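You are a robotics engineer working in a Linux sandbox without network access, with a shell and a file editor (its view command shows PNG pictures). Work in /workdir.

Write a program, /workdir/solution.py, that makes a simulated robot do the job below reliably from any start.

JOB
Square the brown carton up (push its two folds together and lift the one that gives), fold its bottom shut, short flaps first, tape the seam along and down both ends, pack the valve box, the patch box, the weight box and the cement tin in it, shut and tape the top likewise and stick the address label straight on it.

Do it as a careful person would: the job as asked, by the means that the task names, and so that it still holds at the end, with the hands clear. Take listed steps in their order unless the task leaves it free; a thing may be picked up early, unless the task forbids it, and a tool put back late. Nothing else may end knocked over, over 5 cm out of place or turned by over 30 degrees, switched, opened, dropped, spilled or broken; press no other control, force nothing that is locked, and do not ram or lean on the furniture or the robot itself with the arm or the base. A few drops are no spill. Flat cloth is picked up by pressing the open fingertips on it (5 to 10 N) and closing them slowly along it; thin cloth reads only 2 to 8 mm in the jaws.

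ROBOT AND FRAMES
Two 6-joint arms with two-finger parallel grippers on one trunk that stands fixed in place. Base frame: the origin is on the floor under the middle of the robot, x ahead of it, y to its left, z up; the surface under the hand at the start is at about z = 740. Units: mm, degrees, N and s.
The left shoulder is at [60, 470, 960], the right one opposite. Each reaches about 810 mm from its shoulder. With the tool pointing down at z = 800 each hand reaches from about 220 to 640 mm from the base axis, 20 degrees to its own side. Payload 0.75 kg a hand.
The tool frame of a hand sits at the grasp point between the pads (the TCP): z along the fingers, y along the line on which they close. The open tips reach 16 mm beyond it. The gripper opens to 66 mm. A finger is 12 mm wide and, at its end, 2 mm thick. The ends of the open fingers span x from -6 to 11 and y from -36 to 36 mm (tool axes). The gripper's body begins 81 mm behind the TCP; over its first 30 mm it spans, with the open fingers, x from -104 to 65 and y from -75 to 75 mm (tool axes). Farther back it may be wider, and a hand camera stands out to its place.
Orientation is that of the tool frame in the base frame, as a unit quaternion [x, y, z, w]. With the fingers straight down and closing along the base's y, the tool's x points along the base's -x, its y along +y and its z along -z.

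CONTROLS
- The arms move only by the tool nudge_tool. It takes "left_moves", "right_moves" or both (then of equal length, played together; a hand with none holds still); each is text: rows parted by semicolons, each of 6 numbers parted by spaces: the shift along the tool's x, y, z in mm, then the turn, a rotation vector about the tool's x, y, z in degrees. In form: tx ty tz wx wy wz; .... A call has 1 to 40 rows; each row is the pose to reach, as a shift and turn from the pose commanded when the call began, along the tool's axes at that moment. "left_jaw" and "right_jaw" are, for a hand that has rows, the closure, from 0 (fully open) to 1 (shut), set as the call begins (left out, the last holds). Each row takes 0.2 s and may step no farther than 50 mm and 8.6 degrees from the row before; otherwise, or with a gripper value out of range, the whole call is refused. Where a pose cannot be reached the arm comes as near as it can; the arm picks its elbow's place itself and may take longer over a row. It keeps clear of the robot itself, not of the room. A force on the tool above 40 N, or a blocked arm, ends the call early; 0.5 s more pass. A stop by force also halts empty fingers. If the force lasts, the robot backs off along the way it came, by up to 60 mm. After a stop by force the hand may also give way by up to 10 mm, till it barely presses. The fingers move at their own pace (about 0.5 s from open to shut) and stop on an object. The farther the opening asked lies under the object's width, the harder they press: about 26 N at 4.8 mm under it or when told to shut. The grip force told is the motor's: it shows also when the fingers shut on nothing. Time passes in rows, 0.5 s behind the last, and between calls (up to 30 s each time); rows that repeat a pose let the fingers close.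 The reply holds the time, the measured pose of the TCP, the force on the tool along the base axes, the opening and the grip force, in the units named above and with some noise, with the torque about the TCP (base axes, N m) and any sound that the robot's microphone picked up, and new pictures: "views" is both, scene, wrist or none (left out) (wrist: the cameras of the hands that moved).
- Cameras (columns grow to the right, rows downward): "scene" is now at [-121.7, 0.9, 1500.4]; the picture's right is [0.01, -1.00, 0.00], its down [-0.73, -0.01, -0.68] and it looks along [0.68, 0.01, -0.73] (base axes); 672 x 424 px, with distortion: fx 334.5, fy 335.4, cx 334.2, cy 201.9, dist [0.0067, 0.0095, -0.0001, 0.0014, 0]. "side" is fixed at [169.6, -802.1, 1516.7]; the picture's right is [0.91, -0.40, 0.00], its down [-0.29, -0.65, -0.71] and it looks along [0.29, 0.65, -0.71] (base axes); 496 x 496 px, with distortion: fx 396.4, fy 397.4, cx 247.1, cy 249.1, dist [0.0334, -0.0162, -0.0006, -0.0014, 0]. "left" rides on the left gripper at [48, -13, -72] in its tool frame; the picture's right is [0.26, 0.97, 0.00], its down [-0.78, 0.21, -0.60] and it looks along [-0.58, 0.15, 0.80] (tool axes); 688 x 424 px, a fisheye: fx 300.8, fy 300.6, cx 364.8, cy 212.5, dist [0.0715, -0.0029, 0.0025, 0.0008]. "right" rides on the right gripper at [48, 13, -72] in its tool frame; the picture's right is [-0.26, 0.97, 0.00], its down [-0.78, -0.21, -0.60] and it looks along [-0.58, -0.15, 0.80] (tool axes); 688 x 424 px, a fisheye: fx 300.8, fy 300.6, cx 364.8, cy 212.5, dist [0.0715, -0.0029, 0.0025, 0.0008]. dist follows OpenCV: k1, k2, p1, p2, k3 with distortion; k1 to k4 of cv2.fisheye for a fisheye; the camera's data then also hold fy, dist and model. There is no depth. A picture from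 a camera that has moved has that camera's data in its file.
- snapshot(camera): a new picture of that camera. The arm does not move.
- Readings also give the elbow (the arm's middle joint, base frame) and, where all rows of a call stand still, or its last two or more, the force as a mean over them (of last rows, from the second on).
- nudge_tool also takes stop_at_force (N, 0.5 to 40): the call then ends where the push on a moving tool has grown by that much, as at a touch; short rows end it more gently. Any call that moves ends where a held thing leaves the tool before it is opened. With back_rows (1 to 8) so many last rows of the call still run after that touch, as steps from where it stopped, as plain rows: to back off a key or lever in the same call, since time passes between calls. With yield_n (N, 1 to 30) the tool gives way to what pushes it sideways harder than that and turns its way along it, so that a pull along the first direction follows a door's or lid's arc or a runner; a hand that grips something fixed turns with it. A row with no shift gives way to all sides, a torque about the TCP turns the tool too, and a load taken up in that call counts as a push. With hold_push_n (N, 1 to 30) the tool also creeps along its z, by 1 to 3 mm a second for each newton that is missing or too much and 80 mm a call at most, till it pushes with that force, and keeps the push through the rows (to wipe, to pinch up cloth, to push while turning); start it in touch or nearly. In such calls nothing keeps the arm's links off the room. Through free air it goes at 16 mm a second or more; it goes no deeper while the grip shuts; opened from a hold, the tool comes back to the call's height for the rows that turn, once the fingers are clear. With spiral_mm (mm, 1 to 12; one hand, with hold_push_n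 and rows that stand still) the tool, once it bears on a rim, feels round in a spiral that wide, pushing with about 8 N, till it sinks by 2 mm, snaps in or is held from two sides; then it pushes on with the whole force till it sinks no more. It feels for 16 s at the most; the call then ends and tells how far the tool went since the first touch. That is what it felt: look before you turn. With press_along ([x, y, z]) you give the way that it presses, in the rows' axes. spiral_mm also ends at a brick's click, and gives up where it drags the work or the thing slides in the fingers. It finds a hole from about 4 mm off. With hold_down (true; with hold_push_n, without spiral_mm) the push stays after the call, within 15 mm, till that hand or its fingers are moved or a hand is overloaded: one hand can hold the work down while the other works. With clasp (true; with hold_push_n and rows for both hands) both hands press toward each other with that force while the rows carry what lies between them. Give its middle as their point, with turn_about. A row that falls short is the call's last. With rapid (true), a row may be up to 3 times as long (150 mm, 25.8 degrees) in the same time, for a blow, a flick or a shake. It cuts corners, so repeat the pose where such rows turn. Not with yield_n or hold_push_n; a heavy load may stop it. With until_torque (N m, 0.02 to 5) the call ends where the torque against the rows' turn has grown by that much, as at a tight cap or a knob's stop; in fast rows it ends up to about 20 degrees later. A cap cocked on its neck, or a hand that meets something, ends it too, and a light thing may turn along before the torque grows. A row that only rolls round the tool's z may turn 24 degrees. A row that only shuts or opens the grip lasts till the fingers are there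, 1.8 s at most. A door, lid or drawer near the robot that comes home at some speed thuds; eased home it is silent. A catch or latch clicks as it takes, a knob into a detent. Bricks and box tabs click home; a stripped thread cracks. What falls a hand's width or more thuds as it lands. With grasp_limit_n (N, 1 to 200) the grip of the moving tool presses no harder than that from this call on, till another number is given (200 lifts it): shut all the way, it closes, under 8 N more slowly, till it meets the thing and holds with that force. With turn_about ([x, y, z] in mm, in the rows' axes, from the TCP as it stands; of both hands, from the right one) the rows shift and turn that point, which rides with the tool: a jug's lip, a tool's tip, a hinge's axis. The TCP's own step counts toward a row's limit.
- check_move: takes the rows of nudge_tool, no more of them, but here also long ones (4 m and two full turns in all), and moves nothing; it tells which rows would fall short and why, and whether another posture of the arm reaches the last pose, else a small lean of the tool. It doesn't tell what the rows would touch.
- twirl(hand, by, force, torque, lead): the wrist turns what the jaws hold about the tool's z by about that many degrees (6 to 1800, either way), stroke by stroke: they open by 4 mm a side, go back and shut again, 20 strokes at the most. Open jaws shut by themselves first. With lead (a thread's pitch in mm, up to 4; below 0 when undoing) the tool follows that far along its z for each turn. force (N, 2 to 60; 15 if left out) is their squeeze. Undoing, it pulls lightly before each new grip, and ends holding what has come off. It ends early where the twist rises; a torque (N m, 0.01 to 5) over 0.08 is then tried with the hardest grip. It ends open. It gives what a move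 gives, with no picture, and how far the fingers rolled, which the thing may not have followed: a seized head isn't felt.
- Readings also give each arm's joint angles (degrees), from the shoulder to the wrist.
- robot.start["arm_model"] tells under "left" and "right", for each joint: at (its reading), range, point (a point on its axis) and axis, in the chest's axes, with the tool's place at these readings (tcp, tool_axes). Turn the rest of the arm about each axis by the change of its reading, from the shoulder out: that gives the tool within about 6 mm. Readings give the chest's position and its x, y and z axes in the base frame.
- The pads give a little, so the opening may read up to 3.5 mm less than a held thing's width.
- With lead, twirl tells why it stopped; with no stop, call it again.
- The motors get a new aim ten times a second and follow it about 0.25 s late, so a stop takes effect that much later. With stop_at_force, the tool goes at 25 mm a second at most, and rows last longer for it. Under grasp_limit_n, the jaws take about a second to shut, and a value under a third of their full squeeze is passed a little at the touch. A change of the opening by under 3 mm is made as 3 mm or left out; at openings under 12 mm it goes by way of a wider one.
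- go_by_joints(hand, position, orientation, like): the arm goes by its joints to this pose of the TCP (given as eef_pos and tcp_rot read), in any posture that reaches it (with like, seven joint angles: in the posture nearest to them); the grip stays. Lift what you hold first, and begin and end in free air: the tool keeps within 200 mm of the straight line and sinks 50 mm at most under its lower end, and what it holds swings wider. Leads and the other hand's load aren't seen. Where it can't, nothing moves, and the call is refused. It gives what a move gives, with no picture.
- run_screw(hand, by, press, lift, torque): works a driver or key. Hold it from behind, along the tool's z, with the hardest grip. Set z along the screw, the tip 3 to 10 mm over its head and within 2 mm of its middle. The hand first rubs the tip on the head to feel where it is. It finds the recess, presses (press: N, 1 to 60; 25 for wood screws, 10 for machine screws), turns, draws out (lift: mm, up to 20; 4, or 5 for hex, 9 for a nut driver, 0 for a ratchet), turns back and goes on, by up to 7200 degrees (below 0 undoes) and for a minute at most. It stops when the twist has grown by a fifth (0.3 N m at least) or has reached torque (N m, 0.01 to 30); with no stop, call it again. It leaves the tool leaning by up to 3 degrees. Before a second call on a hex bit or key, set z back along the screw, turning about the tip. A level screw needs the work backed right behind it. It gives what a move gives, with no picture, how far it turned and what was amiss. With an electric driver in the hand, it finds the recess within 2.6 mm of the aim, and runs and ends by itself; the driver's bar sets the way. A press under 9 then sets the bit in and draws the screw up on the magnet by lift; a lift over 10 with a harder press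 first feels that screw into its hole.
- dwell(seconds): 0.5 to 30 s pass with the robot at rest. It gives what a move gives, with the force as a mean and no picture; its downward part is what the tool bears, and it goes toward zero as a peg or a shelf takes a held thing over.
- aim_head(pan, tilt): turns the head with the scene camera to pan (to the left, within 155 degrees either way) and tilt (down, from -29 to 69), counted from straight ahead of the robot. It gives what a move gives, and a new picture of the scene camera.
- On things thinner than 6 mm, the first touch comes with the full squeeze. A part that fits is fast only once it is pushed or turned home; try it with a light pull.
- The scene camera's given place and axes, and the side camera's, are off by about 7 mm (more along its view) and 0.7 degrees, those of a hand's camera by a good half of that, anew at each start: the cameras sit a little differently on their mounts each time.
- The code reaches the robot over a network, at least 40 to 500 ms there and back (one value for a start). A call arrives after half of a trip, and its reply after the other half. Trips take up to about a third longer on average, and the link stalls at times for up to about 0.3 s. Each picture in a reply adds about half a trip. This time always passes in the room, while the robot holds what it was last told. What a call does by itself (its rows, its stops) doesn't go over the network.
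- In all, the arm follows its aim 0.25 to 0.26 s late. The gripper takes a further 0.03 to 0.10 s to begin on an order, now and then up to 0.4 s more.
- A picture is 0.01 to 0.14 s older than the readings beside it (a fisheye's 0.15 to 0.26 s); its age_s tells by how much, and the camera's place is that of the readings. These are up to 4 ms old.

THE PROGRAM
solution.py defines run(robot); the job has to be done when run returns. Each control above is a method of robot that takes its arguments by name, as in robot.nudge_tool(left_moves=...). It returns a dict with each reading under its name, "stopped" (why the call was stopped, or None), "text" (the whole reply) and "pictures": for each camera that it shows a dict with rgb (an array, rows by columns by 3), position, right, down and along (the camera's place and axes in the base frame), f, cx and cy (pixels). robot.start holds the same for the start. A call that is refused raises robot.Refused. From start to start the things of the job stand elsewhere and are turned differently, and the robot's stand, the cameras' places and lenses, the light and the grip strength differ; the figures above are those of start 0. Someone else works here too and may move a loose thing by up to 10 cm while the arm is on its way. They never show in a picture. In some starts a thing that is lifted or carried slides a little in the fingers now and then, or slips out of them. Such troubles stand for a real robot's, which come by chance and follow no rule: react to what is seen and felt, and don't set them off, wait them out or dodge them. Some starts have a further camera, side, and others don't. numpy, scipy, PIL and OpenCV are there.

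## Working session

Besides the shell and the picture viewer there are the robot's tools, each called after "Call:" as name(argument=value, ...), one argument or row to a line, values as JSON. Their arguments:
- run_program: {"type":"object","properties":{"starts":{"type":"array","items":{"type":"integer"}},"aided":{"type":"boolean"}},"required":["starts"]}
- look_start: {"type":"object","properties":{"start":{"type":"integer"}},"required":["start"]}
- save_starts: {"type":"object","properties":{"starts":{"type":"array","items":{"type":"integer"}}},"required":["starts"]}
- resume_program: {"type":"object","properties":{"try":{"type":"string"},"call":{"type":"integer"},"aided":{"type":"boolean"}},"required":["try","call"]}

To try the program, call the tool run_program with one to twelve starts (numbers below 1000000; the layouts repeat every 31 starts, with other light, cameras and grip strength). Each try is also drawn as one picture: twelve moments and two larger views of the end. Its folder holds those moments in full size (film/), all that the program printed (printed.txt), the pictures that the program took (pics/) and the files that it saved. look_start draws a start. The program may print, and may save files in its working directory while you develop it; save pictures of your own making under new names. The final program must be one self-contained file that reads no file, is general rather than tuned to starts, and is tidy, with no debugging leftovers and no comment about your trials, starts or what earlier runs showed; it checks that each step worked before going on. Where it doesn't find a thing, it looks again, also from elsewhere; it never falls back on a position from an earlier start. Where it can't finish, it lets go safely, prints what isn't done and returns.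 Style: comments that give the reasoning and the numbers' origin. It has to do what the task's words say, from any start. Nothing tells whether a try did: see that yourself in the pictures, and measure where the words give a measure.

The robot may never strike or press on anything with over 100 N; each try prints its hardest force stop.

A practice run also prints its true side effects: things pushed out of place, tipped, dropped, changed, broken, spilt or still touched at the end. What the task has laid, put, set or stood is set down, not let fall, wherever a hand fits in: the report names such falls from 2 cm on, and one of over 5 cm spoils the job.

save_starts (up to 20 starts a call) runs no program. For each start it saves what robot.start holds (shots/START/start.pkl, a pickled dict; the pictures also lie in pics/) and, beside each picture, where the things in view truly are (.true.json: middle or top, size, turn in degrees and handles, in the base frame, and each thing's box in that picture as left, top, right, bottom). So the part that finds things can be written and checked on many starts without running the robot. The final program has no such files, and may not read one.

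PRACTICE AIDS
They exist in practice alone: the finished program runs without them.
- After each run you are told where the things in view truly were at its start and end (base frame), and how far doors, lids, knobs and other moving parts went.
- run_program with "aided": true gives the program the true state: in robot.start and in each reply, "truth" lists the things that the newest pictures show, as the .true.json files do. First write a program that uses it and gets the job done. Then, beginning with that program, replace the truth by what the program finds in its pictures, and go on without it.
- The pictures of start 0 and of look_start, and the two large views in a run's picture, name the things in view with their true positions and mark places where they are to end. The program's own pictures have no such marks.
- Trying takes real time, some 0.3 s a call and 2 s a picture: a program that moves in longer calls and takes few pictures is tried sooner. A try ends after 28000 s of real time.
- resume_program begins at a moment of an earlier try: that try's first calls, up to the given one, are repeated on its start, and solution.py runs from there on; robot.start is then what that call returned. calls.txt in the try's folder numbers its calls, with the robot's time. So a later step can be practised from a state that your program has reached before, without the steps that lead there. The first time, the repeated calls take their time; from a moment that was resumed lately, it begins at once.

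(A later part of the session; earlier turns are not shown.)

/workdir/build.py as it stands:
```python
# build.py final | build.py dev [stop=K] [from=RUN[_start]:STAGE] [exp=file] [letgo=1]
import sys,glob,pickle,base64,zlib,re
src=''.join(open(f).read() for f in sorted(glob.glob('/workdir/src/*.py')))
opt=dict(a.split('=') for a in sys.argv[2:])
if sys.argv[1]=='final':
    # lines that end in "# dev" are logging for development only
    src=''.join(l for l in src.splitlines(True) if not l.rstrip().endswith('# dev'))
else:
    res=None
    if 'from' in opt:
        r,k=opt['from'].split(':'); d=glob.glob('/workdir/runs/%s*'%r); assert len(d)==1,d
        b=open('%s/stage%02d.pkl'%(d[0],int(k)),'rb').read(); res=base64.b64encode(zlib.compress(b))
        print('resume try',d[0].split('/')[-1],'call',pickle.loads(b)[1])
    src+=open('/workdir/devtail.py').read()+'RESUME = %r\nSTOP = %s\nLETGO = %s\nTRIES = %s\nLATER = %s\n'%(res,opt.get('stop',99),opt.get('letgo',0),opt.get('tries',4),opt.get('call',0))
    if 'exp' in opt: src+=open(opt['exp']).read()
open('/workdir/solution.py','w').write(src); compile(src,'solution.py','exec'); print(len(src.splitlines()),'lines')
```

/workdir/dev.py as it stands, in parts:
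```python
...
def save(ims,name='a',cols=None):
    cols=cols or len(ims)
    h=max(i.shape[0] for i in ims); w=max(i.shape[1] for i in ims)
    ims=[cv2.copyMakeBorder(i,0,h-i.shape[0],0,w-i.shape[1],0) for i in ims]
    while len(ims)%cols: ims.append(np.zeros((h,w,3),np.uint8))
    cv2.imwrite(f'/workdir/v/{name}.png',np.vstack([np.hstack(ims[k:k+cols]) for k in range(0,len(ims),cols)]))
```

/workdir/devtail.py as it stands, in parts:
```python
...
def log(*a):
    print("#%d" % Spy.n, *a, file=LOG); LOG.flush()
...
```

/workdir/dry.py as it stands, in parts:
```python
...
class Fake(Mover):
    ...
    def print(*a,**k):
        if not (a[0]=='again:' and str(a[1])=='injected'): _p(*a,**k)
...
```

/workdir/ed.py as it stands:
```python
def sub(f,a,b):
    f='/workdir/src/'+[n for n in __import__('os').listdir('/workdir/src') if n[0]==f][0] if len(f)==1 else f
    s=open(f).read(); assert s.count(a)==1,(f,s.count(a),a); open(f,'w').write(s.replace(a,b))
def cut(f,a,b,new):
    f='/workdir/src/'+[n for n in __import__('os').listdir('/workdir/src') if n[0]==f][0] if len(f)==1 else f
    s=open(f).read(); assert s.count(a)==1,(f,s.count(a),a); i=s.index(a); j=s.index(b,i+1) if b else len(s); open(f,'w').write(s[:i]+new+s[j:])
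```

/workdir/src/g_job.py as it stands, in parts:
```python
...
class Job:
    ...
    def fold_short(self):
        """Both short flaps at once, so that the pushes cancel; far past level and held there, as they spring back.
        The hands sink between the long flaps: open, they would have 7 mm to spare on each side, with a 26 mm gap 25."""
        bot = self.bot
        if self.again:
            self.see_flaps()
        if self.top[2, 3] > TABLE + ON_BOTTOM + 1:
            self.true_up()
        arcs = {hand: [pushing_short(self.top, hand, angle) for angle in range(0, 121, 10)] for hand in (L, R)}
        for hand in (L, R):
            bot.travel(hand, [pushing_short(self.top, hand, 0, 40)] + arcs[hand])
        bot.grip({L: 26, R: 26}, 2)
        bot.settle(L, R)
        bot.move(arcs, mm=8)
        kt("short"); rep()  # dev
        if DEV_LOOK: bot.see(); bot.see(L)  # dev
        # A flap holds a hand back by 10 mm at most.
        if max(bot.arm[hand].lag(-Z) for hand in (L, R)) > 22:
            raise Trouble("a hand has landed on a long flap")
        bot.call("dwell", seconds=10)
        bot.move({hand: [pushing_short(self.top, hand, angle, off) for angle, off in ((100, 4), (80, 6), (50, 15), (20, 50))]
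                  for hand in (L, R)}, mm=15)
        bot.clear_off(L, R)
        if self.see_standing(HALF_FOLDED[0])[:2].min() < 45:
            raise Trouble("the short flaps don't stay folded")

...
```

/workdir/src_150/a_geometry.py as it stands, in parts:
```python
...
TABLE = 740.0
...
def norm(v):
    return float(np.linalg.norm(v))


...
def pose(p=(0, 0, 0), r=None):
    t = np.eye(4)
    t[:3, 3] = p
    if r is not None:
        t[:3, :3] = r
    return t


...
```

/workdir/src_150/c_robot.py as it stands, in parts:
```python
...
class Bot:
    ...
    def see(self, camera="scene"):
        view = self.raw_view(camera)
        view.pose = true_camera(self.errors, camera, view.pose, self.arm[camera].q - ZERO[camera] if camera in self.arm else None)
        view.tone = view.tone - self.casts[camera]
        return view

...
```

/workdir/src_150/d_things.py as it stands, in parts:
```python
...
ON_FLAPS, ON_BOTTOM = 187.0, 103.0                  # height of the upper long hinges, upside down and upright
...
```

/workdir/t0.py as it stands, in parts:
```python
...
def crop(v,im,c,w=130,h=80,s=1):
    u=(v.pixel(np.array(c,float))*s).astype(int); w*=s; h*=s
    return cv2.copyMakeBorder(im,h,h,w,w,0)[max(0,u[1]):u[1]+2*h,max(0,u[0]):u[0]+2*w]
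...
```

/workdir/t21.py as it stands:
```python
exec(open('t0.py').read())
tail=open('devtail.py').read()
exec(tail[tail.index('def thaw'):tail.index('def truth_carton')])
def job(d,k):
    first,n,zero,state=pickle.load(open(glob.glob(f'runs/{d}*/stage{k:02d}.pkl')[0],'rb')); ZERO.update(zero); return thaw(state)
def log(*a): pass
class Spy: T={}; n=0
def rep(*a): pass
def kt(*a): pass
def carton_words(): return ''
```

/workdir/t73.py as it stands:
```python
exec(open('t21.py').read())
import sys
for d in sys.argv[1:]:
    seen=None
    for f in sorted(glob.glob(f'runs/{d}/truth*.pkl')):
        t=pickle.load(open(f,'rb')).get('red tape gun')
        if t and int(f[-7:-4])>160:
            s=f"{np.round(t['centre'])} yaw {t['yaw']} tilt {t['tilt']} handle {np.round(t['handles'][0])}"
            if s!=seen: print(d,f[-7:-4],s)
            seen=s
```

```bash
cd /workdir; python3 - <<'E'
from ed import *
sub('g','if DEV_LOOK: bot.see(); bot.see(L)  # dev','if "DEV_LOOK" in globals(): bot.see(); bot.see(L)  # dev')
sub('g','# A flap holds a hand back by 10 mm at most.',"# A short flap's spring holds a hand back by 13 mm at most.")
E
cat > exp48.py <<'E'
DEV_LOOK = True
_fs = Job.fold_short
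def fold_short(self):
    if not self.again and norm(self.label[:2, 3] - (570, 15)) > 12:
        off = 13 if self.top[2, 3] > TABLE + ON_BOTTOM + 1 else -15
        log("FORCING", off); self.top = self.top @ pose(off * X)
    return _fs(self)
Job.fold_short = fold_short
E
python3 build.py dev exp=exp48.py tries=6 letgo=1
```

```text
2901 lines
```

Call:
run_program(
  starts=[128,130,131,132],
  aided=true,
)

```text
start 128: the program ran to its end; ended at 1228 s after 654 calls; force stops 0; side effects: none; picture: runs/153_start128/film.png
truly, at the start (base frame, mm): brown carton middle [471.0, -230.0, 742.0], turned -68.0 degrees; valve box middle [324.0, -5.0, 761.0], turned -23.0 degrees; brown carton inside top [430.0, -247.0, 828.0], turned -68.0 degrees; patch box middle [563.0, 131.0, 756.0], turned -5.0 degrees; weight box middle [349.0, 192.0, 757.0], turned 113.0 degrees; cement tin middle [453.0, 40.0, 766.0], turned 85.0 degrees; address label middle [570.0, 15.0, 815.0], turned -121.0 degrees; brown carton back bottom flap middle [448.0, -423.0, 752.0], turned to 0.0 degrees (shut 90.0, open 0.0); brown carton back wall middle [535.0, -388.0, 752.0], turned to 178.0 degrees (shut 90.0, open 0.0); brown carton front bottom flap middle [384.0, -265.0, 742.0], turned to 0.0 degrees (shut 90.0, open 0.0); brown carton left bottom flap middle [375.0, -231.0, 749.0], turned to 0.0 degrees (shut 90.0, open 0.0); brown carton back top flap middle [622.0, -353.0, 752.0], turned to 0.0 degrees (shut 90.0, open 0.0); brown carton left wall middle [458.0, -198.0, 749.0], turned to 2.0 degrees (shut 90.0, open 0.0); red tape gun middle [449.0, -626.0, 769.0], turned 19.0 degrees; brown carton front top flap middle [558.0, -195.0, 742.0], turned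 to 0.0 degrees (shut 90.0, open 0.0); brown carton left top flap middle [542.0, -164.0, 749.0], turned to 0.0 degrees (shut 90.0, open 0.0)
truly, at the end (base frame, mm): brown carton middle [467.0, -115.0, 792.0], turned -48.0 degrees; valve box middle [458.0, -194.0, 768.0], turned -51.0 degrees; brown carton inside top [403.0, -173.0, 748.0], turned -48.0 degrees; patch box middle [339.0, -169.0, 763.0], turned -49.0 degrees; weight box middle [402.0, -120.0, 764.0], turned -46.0 degrees; cement tin middle [406.0, -243.0, 773.0], turned 155.0 degrees; address label middle [430.0, -146.0, 845.0], turned -137.0 degrees; brown carton right top flap middle [454.0, -228.0, 839.0], turned to 90.0 degrees (shut 90.0, open 0.0); brown carton back top flap middle [366.0, -198.0, 843.0], turned to 90.1 degrees (shut 90.0, open 0.0); brown carton front top flap middle [435.0, -144.0, 843.0], turned to 90.3 degrees (shut 90.0, open 0.0); brown carton right wall middle [482.0, -261.0, 792.0], turned to 92.0 degrees (shut 90.0, open 0.0)
truly, parts that move: brown carton back bottom flap turns from 90 (shut) to 0 (open) degrees: 0 at the start, -1.2 to 90.3 on the way, 90 at the end; brown carton back wall turns from 90 (shut) to 0 (open) degrees: 178 at the start, 46.7 to 178 on the way, 88 at the end; brown carton front bottom flap turns from 90 (shut) to 0 (open) degrees: 0 at the start, -2.4 to 90.3 on the way, 90 at the end; brown carton left bottom flap turns from 90 (shut) to 0 (open) degrees: 0 at the start, 0 to 109.7 on the way, 89.7 at the end; brown carton back top flap turns from 90 (shut) to 0 (open) degrees: 0 at the start, -1.1 to 90.3 on the way, 90.1 at the end; brown carton left wall turns from 90 (shut) to 0 (open) degrees: 2 at the start, 2 to 133.3 on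 the way, 92 at the end; brown carton front top flap turns from 90 (shut) to 0 (open) degrees: 0 at the start, -1.9 to 90.3 on the way, 90.3 at the end; brown carton left top flap turns from 90 (shut) to 0 (open) degrees: 0 at the start, 0 to 114.2 on the way, 90 at the end
reached step 21

start 130: the program ran to its end; ended at 1442 s after 688 calls; force stops 1, the hardest at 43 N; side effects: none; picture: runs/153_start130/film.png
truly, at the start (base frame, mm): brown carton middle [427.0, -146.0, 742.0], turned -83.0 degrees; valve box middle [343.0, 106.0, 761.0], turned -166.0 degrees; brown carton inside top [383.0, -151.0, 828.0], turned -83.0 degrees; patch box middle [340.0, 272.0, 756.0], turned -163.0 degrees; weight box middle [475.0, 225.0, 757.0], turned -70.0 degrees; cement tin middle [481.0, 62.0, 766.0], turned -106.0 degrees; address label middle [588.0, 80.0, 815.0], turned -115.0 degrees; brown carton back wall middle [446.0, -315.0, 752.0], turned to 178.0 degrees (shut 90.0, open 0.0); brown carton back bottom flap middle [353.0, -326.0, 752.0], turned to 0.0 degrees (shut 90.0, open 0.0); brown carton back top flap middle [539.0, -304.0, 752.0], turned to 0.0 degrees (shut 90.0, open 0.0); brown carton left wall middle [423.0, -111.0, 749.0], turned to 2.0 degrees (shut 90.0, open 0.0); brown carton front bottom flap middle [334.0, -157.0, 742.0], turned to 0.0 degrees (shut 90.0, open 0.0); brown carton left bottom flap middle [334.0, -122.0, 749.0], turned to 0.0 degrees (shut 90.0, open 0.0); brown carton front top flap middle [520.0, -136.0, 742.0], turned to 0.0 degrees (shut 90.0, open 0.0); brown carton left top flap middle [512.0, -101.0, 749.0], turned to 0.0 degrees (shut 90.0, open 0.0); leaflet middle [766.0, -261.0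, 873.0], turned -97.0 degrees
truly, at the end (base frame, mm): brown carton middle [457.0, -137.0, 792.0], turned -54.0 degrees; valve box middle [452.0, -213.0, 768.0], turned 124.0 degrees; brown carton inside top [387.0, -189.0, 748.0], turned -54.0 degrees; patch box middle [339.0, -189.0, 763.0], turned 128.0 degrees; weight box middle [404.0, -137.0, 764.0], turned 128.0 degrees; cement tin middle [389.0, -257.0, 773.0], turned -89.0 degrees; address label middle [426.0, -170.0, 845.0], turned -144.0 degrees; brown carton right top flap middle [434.0, -255.0, 839.0], turned to 90.0 degrees (shut 90.0, open 0.0); brown carton back top flap middle [355.0, -219.0, 843.0], turned to 90.1 degrees (shut 90.0, open 0.0); brown carton front top flap middle [422.0, -163.0, 843.0], turned to 90.3 degrees (shut 90.0, open 0.0); brown carton right wall middle [461.0, -289.0, 792.0], turned to 88.2 degrees (shut 90.0, open 0.0)
truly, parts that move: brown carton back wall turns from 90 (shut) to 0 (open) degrees: 178 at the start, 45 to 178 on the way, 91.8 at the end; brown carton back bottom flap turns from 90 (shut) to 0 (open) degrees: 0 at the start, -1.2 to 90.3 on the way, 90 at the end; brown carton back top flap turns from 90 (shut) to 0 (open) degrees: 0 at the start, 0 to 90.3 on the way, 90.1 at the end; brown carton left wall turns from 90 (shut) to 0 (open) degrees: 2 at the start, 2 to 135 on the way, 88.2 at the end; brown carton front bottom flap turns from 90 (shut) to 0 (open) degrees: 0 at the start, -1.4 to 90.3 on the way, 90 at the end; brown carton left bottom flap turns from 90 (shut) to 0 (open) degrees: 0 at the start, 0 to 113.2 on the way, 89.7 at the end; brown carton front top flap turns from 90 (shut) to 0 (open) degrees: 0 at the start, -1.6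 to 90.3 on the way, 90.3 at the end; brown carton left top flap turns from 90 (shut) to 0 (open) degrees: 0 at the start, 0 to 116.4 on the way, 90 at the end
again: a hand has landed on a long flap [('fold_short', 2900), ('fold_short', 2188)]
Trying again, as a hand has landed on a long flap.
again: a move was stopped in row 27 (right hand): the force on the tool passed its limit at 43 N (the readings are from after the stop); the commanded pose is now the measured one [('fold_short', 2900), ('fold_short', 2183), ('move', 776)]
Trying again, as a move was stopped in row 27 (right hand): the force on the tool passed its limit at 43 N (the readings are from after the stop); the commanded pose is now the measured one.
reached step 21

start 131: the program ran to its end; ended at 1328 s after 657 calls; force stops 1, the hardest at 41 N; side effects: none; picture: runs/153_start131/film.png
truly, at the start (base frame, mm): brown carton middle [415.0, -142.0, 742.0], turned -58.0 degrees; valve box middle [355.0, 113.0, 761.0], turned 5.0 degrees; brown carton inside top [377.0, -166.0, 828.0], turned -58.0 degrees; patch box middle [330.0, 277.0, 756.0], turned 165.0 degrees; weight box middle [483.0, 198.0, 757.0], turned -177.0 degrees; cement tin middle [462.0, 103.0, 766.0], turned -95.0 degrees; address label middle [577.0, 112.0, 815.0], turned -98.0 degrees; brown carton left bottom flap middle [320.0, -160.0, 749.0], turned to 0.0 degrees (shut 90.0, open 0.0); brown carton left wall middle [396.0, -113.0, 749.0], turned to 2.0 degrees (shut 90.0, open 0.0); brown carton front bottom flap middle [335.0, -192.0, 742.0], turned to 0.0 degrees (shut 90.0, open 0.0); brown carton left top flap middle [473.0, -65.0, 749.0], turned to 0.0 degrees (shut 90.0, open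 0.0); brown carton front top flap middle [495.0, -93.0, 742.0], turned to 0.0 degrees (shut 90.0, open 0.0); spare tape roll middle [470.0, 350.0, 764.0], turned -90.0 degrees; brown carton back bottom flap middle [424.0, -336.0, 752.0], turned to 0.0 degrees (shut 90.0, open 0.0); brown carton back wall middle [504.0, -287.0, 752.0], turned to 178.0 degrees (shut 90.0, open 0.0); label feeder middle [603.0, 108.0, 777.0], turned -98.0 degrees
truly, at the end (base frame, mm): brown carton middle [466.0, -129.0, 792.0], turned -53.0 degrees; valve box middle [459.0, -204.0, 768.0], turned -56.0 degrees; brown carton inside top [396.0, -181.0, 748.0], turned -53.0 degrees; patch box middle [341.0, -173.0, 763.0], turned 127.0 degrees; weight box middle [407.0, -133.0, 764.0], turned 127.0 degrees; cement tin middle [390.0, -245.0, 773.0], turned -84.0 degrees; address label middle [429.0, -160.0, 845.0], turned -144.0 degrees; brown carton right top flap middle [444.0, -246.0, 839.0], turned to 90.0 degrees (shut 90.0, open 0.0); brown carton back top flap middle [364.0, -210.0, 843.0], turned to 90.1 degrees (shut 90.0, open 0.0); brown carton front top flap middle [431.0, -155.0, 843.0], turned to 90.3 degrees (shut 90.0, open 0.0); brown carton right wall middle [470.0, -280.0, 792.0], turned to 88.7 degrees (shut 90.0, open 0.0)
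truly, parts that move: brown carton left bottom flap turns from 90 (shut) to 0 (open) degrees: 0 at the start, 0 to 112.7 on the way, 89.7 at the end; brown carton left wall turns from 90 (shut) to 0 (open) degrees: 2 at the start, 2 to 135 on the way, 88.7 at the end; brown carton front bottom flap turns from 90 (shut) to 0 (open) degrees: 0 at the start, -1.5 to 90.3 on the way, 90 at the end; brown carton left top flap turns from 90 (shut) to 0 (open) degrees: 0 at the start, 0 to 119 on the way, 90 at the end; brown carton front top flap turns from 90 (shut) to 0 (open) degrees: 0 at the start, -1.3 to 90.3 on the way, 90.3 at the end; brown carton back bottom flap turns from 90 (shut) to 0 (open) degrees: 0 at the start, -1.9 to 90.3 on the way, 90 at the end; brown carton back wall turns from 90 (shut) to 0 (open) degrees: 178 at the start, 45 to 178 on the way, 91.3 at the end; brown carton right bottom flap turns from 90 (shut) to 0 (open) degrees: -0 at the start, -0.1 to 118.5 on the way, 89.7 at the end
again: a move was stopped in row 28 (right hand): the force on the tool passed its limit at 41 N (the readings are from after the stop); the commanded pose is now the measured one [('fold_short', 2900), ('fold_short', 2183), ('move', 776)]
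Trying again, as a move was stopped in row 28 (right hand): the force on the tool passed its limit at 41 N (the readings are from after the stop); the commanded pose is now the measured one.
reached step 21

start 132: the program ran to its end; ended at 649 s after 337 calls; force stops 0; side effects: none; picture: runs/153_start132/film.png
truly, at the start (base frame, mm): brown carton middle [393.0, -13.0, 742.0], turned -90.0 degrees; valve box middle [305.0, 192.0, 761.0], turned -29.0 degrees; brown carton inside top [349.0, -13.0, 828.0], turned -90.0 degrees; patch box middle [346.0, 364.0, 756.0], turned -57.0 degrees; weight box middle [446.0, 322.0, 757.0], turned -13.0 degrees; cement tin middle [467.0, 174.0, 766.0], turned -117.0 degrees; address label middle [568.0, 277.0, 815.0], turned -107.0 degrees; brown carton left wall middle [394.0, 22.0, 749.0], turned to 2.0 degrees (shut 90.0, open 0.0); brown carton left bottom flap middle [304.0, 23.0, 749.0], turned to 0.0 degrees (shut 90.0, open 0.0); brown carton front bottom flap middle [300.0, -12.0, 742.0], turned to 0.0 degrees (shut 90.0, open 0.0); brown carton left top flap middle [484.0, 21.0, 749.0], turned to 0.0 degrees (shut 90.0, open 0.0); brown carton front top flap middle [487.0, -14.0, 742.0], turned to 0.0 degrees (shut 90.0, open 0.0); brown carton back wall middle [392.0, -183.0, 752.0], turned to 178.0 degrees (shut 90.0, open 0.0); brown carton back bottom flap middle [298.0, -182.0, 752.0], turned to 0.0 degrees (shut 90.0, open 0.0); label feeder middle [593.0, 269.0, 777.0], turned -107.0 degrees; brown carton back top flap middle [486.0, -184.0, 752.0], turned to 0.0 degrees (shut 90.0, open 0.0)
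truly, at the end (base frame, mm): brown carton middle [313.0, -240.0, 876.0], turned -52.0 degrees; valve box middle [308.0, 481.0, 761.0], turned -40.0 degrees; brown carton inside top [382.0, -186.0, 921.0], turned -52.0 degrees; patch box middle [346.0, 364.0, 756.0], turned -57.0 degrees; weight box middle [446.0, 322.0, 757.0], turned -13.0 degrees; cement tin middle [467.0, 174.0, 766.0], turned -117.0 degrees; address label middle [568.0, 277.0, 815.0], turned -107.0 degrees; brown carton right bottom flap middle [433.0, -249.0, 924.0], turned to 88.7 degrees (shut 90.0, open 0.0); brown carton front bottom flap middle [341.0, -218.0, 953.0], turned to 53.0 degrees (shut 90.0, open 0.0); brown carton back bottom flap middle [426.0, -158.0, 953.0], turned to 53.2 degrees (shut 90.0, open 0.0); brown carton right wall middle [458.0, -284.0, 876.0], turned to 88.3 degrees (shut 90.0, open 0.0); brown carton left bottom flap middle [334.0, -127.0, 924.0], turned to 88.7 degrees (shut 90.0, open 0.0); brown carton back wall middle [453.0, -136.0, 876.0], turned to 91.6 degrees (shut 90.0, open 0.0); brown carton right top flap middle [458.0, -284.0, 787.0], turned to 0.0 degrees (shut 90.0, open 0.0); spare tape roll middle [470.0, 450.0, 764.0], turned -90.0 degrees; red tape gun middle [388.0, -471.0, 767.0], turned 29.0 degrees
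truly, parts that move: brown carton left wall turns from 90 (shut) to 0 (open) degrees: 2 at the start, 2 to 133 on the way, 88.3 at the end; brown carton left bottom flap turns from 90 (shut) to 0 (open) degrees: 0 at the start, 0 to 112.5 on the way, 88.7 at the end; brown carton front bottom flap turns from 90 (shut) to 0 (open) degrees: 0 at the start, 0 to 90.3 on the way, 53 at the end; brown carton left top flap turns from 90 (shut) to 0 (open) degrees: 0 at the start, -0.6 to 0 on the way, -0.6 at the end; brown carton front top flap turns from 90 (shut) to 0 (open) degrees: 0 at the start, -0.5 to 1 on the way, 0.9 at the end; brown carton back wall turns from 90 (shut) to 0 (open) degrees: 178 at the start, 47 to 178 on the way, 91.6 at the end; brown carton back bottom flap turns from 90 (shut) to 0 (open) degrees: 0 at the start, -1.9 to 90.3 on the way, 53.2 at the end; brown carton back top flap turns from 90 (shut) to 0 (open) degrees: 0 at the start, 0 to 2.9 on the way, 1.1 at the end
again: the right hand has lost what it held [('lay_tape', 2498), ('travel', 1268), ('go', 1260)]
Trying again, as the right hand has lost what it held.
again: the right arm can't reach [ 996. -213.  874.] [('lay_tape', 2493), ('put_gun_back', 2391), ('fetch_gun', 2309)]
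Trying again, as the right arm can't reach [ 996. -213.  874.].
again: the tape gun can't be put in its place [('lay_tape', 2493), ('put_gun_back', 2391), ('fetch_gun', 2321)]
Trying again, as the tape gun can't be put in its place.
again: the tape gun can't be put in its place [('lay_tape', 2493), ('put_gun_back', 2391), ('fetch_gun', 2321)]
Trying again, as the tape gun can't be put in its place.
again: the tape gun can't be put in its place [('lay_tape', 2493), ('put_gun_back', 2391), ('fetch_gun', 2321)]
Trying again, as the tape gun can't be put in its place.
again: the tape gun can't be put in its place [('lay_tape', 2493), ('put_gun_back', 2391), ('fetch_gun', 2321)]
FAILED 7 tape the bottom Trouble("the tape gun can't be put in its place")
```

```bash
cd /workdir; cp final_150.py solution.py; for s in 128 130 131 132; do echo == $s; grep -B2 -A3 " short K\|stopped" runs/153_start$s/log.txt | grep -v "===\|PRINT\|flip" | cut -c1-190; done; tail -32 runs/153_start132/log.txt | cut -c1-160;  python3 t73.py 153_start132 | tail -4
```

```text
== 128
#172 standing [ 372.9 -184.5   38.6    1.1    1.8   -2.1    1.8    0.5] 0.55 K [ 372.  -180.8  876.1] yaw 39.2 l_z -0.00 h_z -1.00 th 92 lb=0 rb=0 fb=0 kb=1 rt=0
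#178 short K [ 370.  -176.8  876.3] yaw 39.2 l_z -0.00 h_z -1.00 th 89 lb=109 rb=115 fb=0 kb=1 lt=0 rt=0 ft=0
#178  l at [ 326.5 -125.   918.6] err [ 1.9 -1.   9.5] [-0.9 -0.7  0. ] F [  8.4 -21.3   1.9] w 26.0
#178  r at [ 420.1 -242.5  911.3] err [-1.1  2.6  2.1] [ 0.5  0.2 -0. ] F [-1.3  2.   7.3] w 26.4
#185 standing [ 370.3 -183.4   39.3   -1.8   61.6   72.5   -0.3    3.1] 0.63 K [ 370.8 -177.5  876.1] yaw 39.1 l_z -0.00 h_z -1.00 th 89 lb=64 rb=70 fb=0 kb=1 rt=0
--
#474 standing [ 405.1 -179.9   40.7   -2.3    0.3   -0.6   -1.5    0.1] 0.57 K [ 403.9 -174.1  792. ] yaw 40.4 l_z -0.00 h_z 1.00 th 90 lt=0 rt=0 ft=0 kt=-1
#480 short K [ 403.4 -173.7  792.3] yaw 41.3 l_z -0.00 h_z 1.00 th 92 lb=89 rb=89 fb=90 lt=110 rt=114 kt=-1
#480  l at [ 356.1 -123.   833.2] err [ 1.6 -1.8  8. ] [-0.6 -0.6  0.1] F [ 1.7 -4.6  8.3] w 26.0
#480  r at [ 455.6 -236.5  827.7] err [-0.   2.1  2.6] [ 0.4 -0.1  0. ] F [-11.   -3.2   5.2] w 25.5
#487 standing [ 403.5 -179.5   41.    -3.    66.    72.2   -2.3    0.7] 0.62 K [ 403.4 -173.7  792. ] yaw 41.2 l_z 0.00 h_z 1.00 th 92 lt=68 rt=69 ft=0 kt=-1
== 130
#151 FORCING 13
#157 short K [ 371.4 -176.1  877.3] yaw 41.0 l_z -0.01 h_z -1.00 th 88 lb=80 rb=121 fb=-1 kb=0 lt=0 rt=0 kt=2
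#157  l at [ 342.9 -107.4  952.1] err [ 5.7 -4.5 43. ] [-3.  -3.6 -1.7] F [  7.5 -18.2  18. ] w 25.9
#157  r at [ 430.8 -221.9  912.3] err [-1.4  3.4  3.2] [ 0.6 -0.2  0.2] F [1.  2.2 7.8] w 25.6
--
#159 seam hold [ 1.7 60.2 12.8]
#164 standing [ 383.3 -176.8   41.6   -3.2   47.8   66.8   -1.6   -2.9] 0.59 K [ 376.  -181.1  876.1] yaw 41.1 l_z -0.00 h_z -1.00 th 87 lb=45 rb=65 fb=-1 kb=0 rt=0
#170 short K [ 379.  -184.9  876.2] yaw 41.2 l_z 0.00 h_z -1.00 th 88 lb=112 rb=122 fb=-1 kb=-1 lt=0 rt=0
#170  l at [ 334.8 -120.9  919.9] err [ 3.  -1.9 10.8] [-0.8 -0.9 -0.2] F [  9.6 -21.6   3. ] w 25.9
#170  r at [ 434.  -233.   909.8] err [-0.7  1.7  0.7] [0.2 0.1 0. ] F [1.4 2.8 6.7] w 25.6
#177 standing [ 385.4 -180.7   42.    -3.2   56.7   76.3   -2.1   -1.7] 0.60 K [ 379.4 -185.1  876.1] yaw 41.2 l_z -0.00 h_z -1.00 th 88 lb=67 rb=74 fb=-1 kb=-1 rt=0
--
#481 FORCING -15
#489 nudge_tool stopped in row 27 (right hand): the force on the tool passed its limit at 43 N (the readin  [-1.5, 4.8, 0.8] [2.0, 0.7, 0.6]
#489 seam hold [-0.3 56.6  9.4]
#496 standing [ 393.7 -193.    35.9    2.    54.1   73.    -1.9    2.1] 0.53 K [ 385.6 -198.3  792. ] yaw 36.0 l_z 0.00 h_z 1.00 th 88 lt=47 rt=41 ft=0 kt=1
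#502 short K [ 385.7 -198.3  792.3] yaw 36.1 l_z 0.00 h_z 1.00 th 88 lb=89 rb=89 fb=90 lt=113 rt=116 ft=0
#502  l at [ 350.7 -132.3  834. ] err [ 2.5 -2.   8.9] [-0.6 -0.4  0.1] F [ 4.5 -8.3  6.8] w 25.9
#502  r at [ 437.7 -249.4  831.7] err [-1.5  6.3  6.6] [ 1.1 -0.3  0.4] F [-11.3   0.2  10.9] w 25.9
#509 standing [ 394.1 -192.7   35.8    1.7   56.6   72.9   -1.6   -0.9] 0.56 K [ 385.6 -198.3  792. ] yaw 36.0 l_z 0.00 h_z 1.00 th 88 lt=69 rt=70 ft=0 kt=1
== 131
#155 FORCING 13
#161 short K [ 368.8 -171.4  876.2] yaw 38.6 l_z -0.00 h_z -1.00 th 88 lb=112 rb=116 fb=-1 kb=-1 lt=0 rt=0
#161  l at [ 336.2 -106.5  917.5] err [ 0.8 -2.   8.4] [-1.1 -0.8 -0.1] F [  8.3 -21.6   3.1] w 26.2
#161  r at [ 427.8 -225.8  914.3] err [-0.2  2.9  5.2] [ 0.5 -0.3  0. ] F [1.7 1.7 7.5] w 25.7
#168 standing [ 373.  -170.9   39.    -3.6   62.5   74.1   -3.5   -2.9] 0.54 K [ 369.1 -171.6  876.1] yaw 38.5 l_z -0.00 h_z -1.00 th 88 lb=67 rb=71 fb=-1 kb=-1 rt=0
--
#461 FORCING -15
#466 nudge_tool stopped in row 28 (right hand): the force on the tool passed its limit at 41 N (the readin  [-0.7, 2.4, 0.4] [0.7, 0.9, 0.9]
#466 seam hold [-0.1 56.4  8.2]
#473 standing [ 401.9 -180.4   36.3    1.4   53.2   74.5   -2.2    1.9] 0.50 K [ 396.9 -182.   792. ] yaw 36.3 l_z -0.00 h_z 1.00 th 89 lt=46 rt=41 ft=0 kt=0
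#479 short K [ 396.7 -182.   792.4] yaw 36.4 l_z -0.00 h_z 1.00 th 89 lb=89 rb=89 fb=90 kb=90 lt=114 rt=115
#479  l at [ 358.9 -120.7  832.7] err [ 2.9 -2.7  7.6] [-0.8 -0.4  0.1] F [ 3.3 -7.3  7. ] w 25.9
#479  r at [ 446.5 -240.2  828.8] err [-1.2  2.6  3.7] [ 0.6 -0.   0. ] F [-9.4 -1.5  5.7] w 25.9
#486 standing [ 401.5 -180.8   36.3    0.2   67.2   74.1   -2.2   -1.2] 0.54 K [ 396.9 -182.   792. ] yaw 36.3 l_z -0.00 h_z 1.00 th 89 lt=71 rt=69 ft=0 kt=0
== 132
#145 FORCING 13
#153 short K [ 378.  -184.5  876.3] yaw 37.5 l_z -0.00 h_z -1.00 th 90 lb=112 rb=119 fb=0 kb=-1 lt=0 rt=0 kt=2
#153  l at [ 342.6 -118.2  919.5] err [ 2.8 -0.7 10.4] [-1.2 -0.9 -0.2] F [ 11.  -23.4   3.5] w 26.0
#153  r at [ 434.4 -236.4  912.9] err [-1.7  2.5  3.8] [ 0.7 -0.1  0. ] F [1.3 2.7 8.8] w 26.0
#160 standing [ 381.  -184.6   38.1   -1.4   56.2   74.4   -1.9    0.1] 0.64 K [ 378.  -184.5  876.1] yaw 37.6 l_z -0.00 h_z -1.00 th 90 lb=67 rb=72 fb=0 kb=-1 rt=0
--
#209 gun [ 640.9 -397.9  769. ] 31 1.0
#218 held [  47.4   -0.5 -194.4  -13.6   -0.1] 0.87 w 21.8 roller [  44.  -323.5 -100.9]
#219 nudge_tool stopped in row 6 (right hand): the held thing left the tool; the commanded pose is now the  [-1.4, 4.5, 1.0] [-1.0, 0.1, -0.8]
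#219 seam hold [-1.4 -2.9  7.2]
#199 held K [ 385.  -186.8  876.2] yaw 38.0 l_z -0.00 h_z -1.00 th 88 lb=90 rb=90 fb=90 kb=90 rt=0 ft=0
#199  l at [ 361.7 -167.6  942.1] err [ 0.6 -8.4 34.8] [-3.1 -2.3 -1. ] F [ 3.4 -9.8 16.6] w 65.8
#199  r at [ 412.9 -221.   947.2] err [ 2.4  1.2 14.4] [ 1.3 -1.8  0.2] F [ 3.6 -1.3 23.3] w 65.8
#200 seam hold [-5.2 12.3  5.4]
#200 === done 6 fold the bottom's long flaps cpu 1 t 396.9
#201 seam hold [-5.  12.2  5.5]
#202 standing [ 386.8 -186.2   38.1   -0.3   99.    89.8   88.5   88.2] 0.66 K [ 383.4 -187.8  876.2] yaw 38.2 l_z 0.00 h_z -1.00 th 88 lb=90 rb=90 fb=90 kb=90 
#202 seam hold [-8.6 17.1  5.5]
#206 far end [-0.7  7.6 -0.   1.7] 0.32
#209 gun [ 640.9 -397.9  769. ] 31 1.0
#218 held [  47.4   -0.5 -194.4  -13.6   -0.1] 0.87 w 21.8 roller [  44.  -323.5 -100.9]
#219 nudge_tool stopped in row 6 (right hand): the held thing left the tool; the commanded pose is now the  [-1.4, 4.5, 1.0] [-1.0, 0.1, -0.8]
#219 PRINT again: the right hand has lost what it held [('lay_tape', 2498), ('travel', 1268), ('go', 1260)]
#219 PRINT Trying again, as the right hand has lost what it held.
#219 seam hold [-1.4 -2.9  7.2]
#225 gun [ 546.7 -435.6  769. ] 31 1.0
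#228 gun [1167.8  -77.7  769. ] 30 -1.0
#228 PRINT again: the right arm can't reach [ 996. -213.  874.] [('lay_tape', 2493), ('put_gun_back', 2391), ('fetch_gun', 2309)]
#228 PRINT Trying again, as the right arm can't reach [ 996. -213.  874.].
#228 seam hold [-5.  17.5 14. ]
#250 PRINT again: the tape gun can't be put in its place [('lay_tape', 2493), ('put_gun_back', 2391), ('fetch_gun', 2321)]
#250 PRINT Trying again, as the tape gun can't be put in its place.
#250 seam hold [ -2.7  22.7 125.9]
#271 PRINT again: the tape gun can't be put in its place [('lay_tape', 2493), ('put_gun_back', 2391), ('fetch_gun', 2321)]
#271 PRINT Trying again, as the tape gun can't be put in its place.
#271 seam hold [ -2.8  22.4 123.4]
#292 PRINT again: the tape gun can't be put in its place [('lay_tape', 2493), ('put_gun_back', 2391), ('fetch_gun', 2321)]
#292 PRINT Trying again, as the tape gun can't be put in its place.
#292 seam hold [ -2.8  22.4 123.4]
#313 PRINT again: the tape gun can't be put in its place [('lay_tape', 2493), ('put_gun_back', 2391), ('fetch_gun', 2321)]
#313 FAILED 7 tape the bottom Trouble("the tape gun can't be put in its place") [('attempt', 1682), ('lay_tape', 2493), ('put_gun_back', 2391), ('fetch_gun', 23
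#313 seam hold [ -2.8  22.2 122.2]
153_start132 259 [ 396. -478.  767.] yaw 32.0 tilt 176 handle [ 308. -513.  761.]
153_start132 265 [ 391. -473.  767.] yaw 31.0 tilt 175 handle [ 302. -506.  761.]
153_start132 271 [ 390. -472.  767.] yaw 30.0 tilt 175 handle [ 300. -504.  761.]
153_start132 280 [ 388. -471.  767.] yaw 29.0 tilt 176 handle [ 298. -501.  761.]
```

```bash
cd /workdir; ls runs/153_start132/s2[2-5]*.png | tr '\n' ' '; python3 t73.py 153_start132 | head -8; python3 - <<'E'
from PIL import Image
import glob
d='runs/153_start132/'
fs=sorted(glob.glob(d+'s22[4-9]*.png')+glob.glob(d+'s23*.png')+glob.glob(d+'s24*.png'))[:6]
o=Image.new('RGB',(1376,1272))
for k,f in enumerate(fs):
    im=Image.open(f)
    if 'scene' in f: im=im.crop((330,100,640,295)).resize((672,424),Image.LANCZOS)
    o.paste(im,(k%2*688,k//2*424)); print(f)
o.save('v/a.png')
E
```

```text
runs/153_start132/s225_scene.png runs/153_start132/s228_right.png runs/153_start132/s232_scene.png runs/153_start132/s235_right.png runs/153_start132/s238_right.png runs/153_start132/s241_right.png runs/153_start132/s244_right.png runs/153_start132/s247_right.png runs/153_start132/s250_right.png runs/153_start132/s253_scene.png runs/153_start132/s256_right.png runs/153_start132/s259_right.png 153_start132 209 [ 493. -432.  769.] yaw 31.0 tilt 0 handle [ 422. -494.  769.]
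153_start132 218 [ 492. -431.  908.] yaw 32.0 tilt 36 handle [ 437. -486.  963.]
153_start132 238 [ 407. -486.  767.] yaw 33.0 tilt 176 handle [ 319. -523.  761.]
153_start132 244 [ 401. -481.  767.] yaw 33.0 tilt 175 handle [ 313. -517.  761.]
153_start132 250 [ 399. -479.  768.] yaw 32.0 tilt 174 handle [ 311. -514.  761.]
153_start132 259 [ 396. -478.  767.] yaw 32.0 tilt 176 handle [ 308. -513.  761.]
153_start132 265 [ 391. -473.  767.] yaw 31.0 tilt 175 handle [ 302. -506.  761.]
153_start132 271 [ 390. -472.  767.] yaw 30.0 tilt 175 handle [ 300. -504.  761.]
runs/153_start132/s225_scene.png
runs/153_start132/s228_right.png
runs/153_start132/s232_scene.png
runs/153_start132/s235_right.png
runs/153_start132/s238_right.png
runs/153_start132/s241_right.png
```

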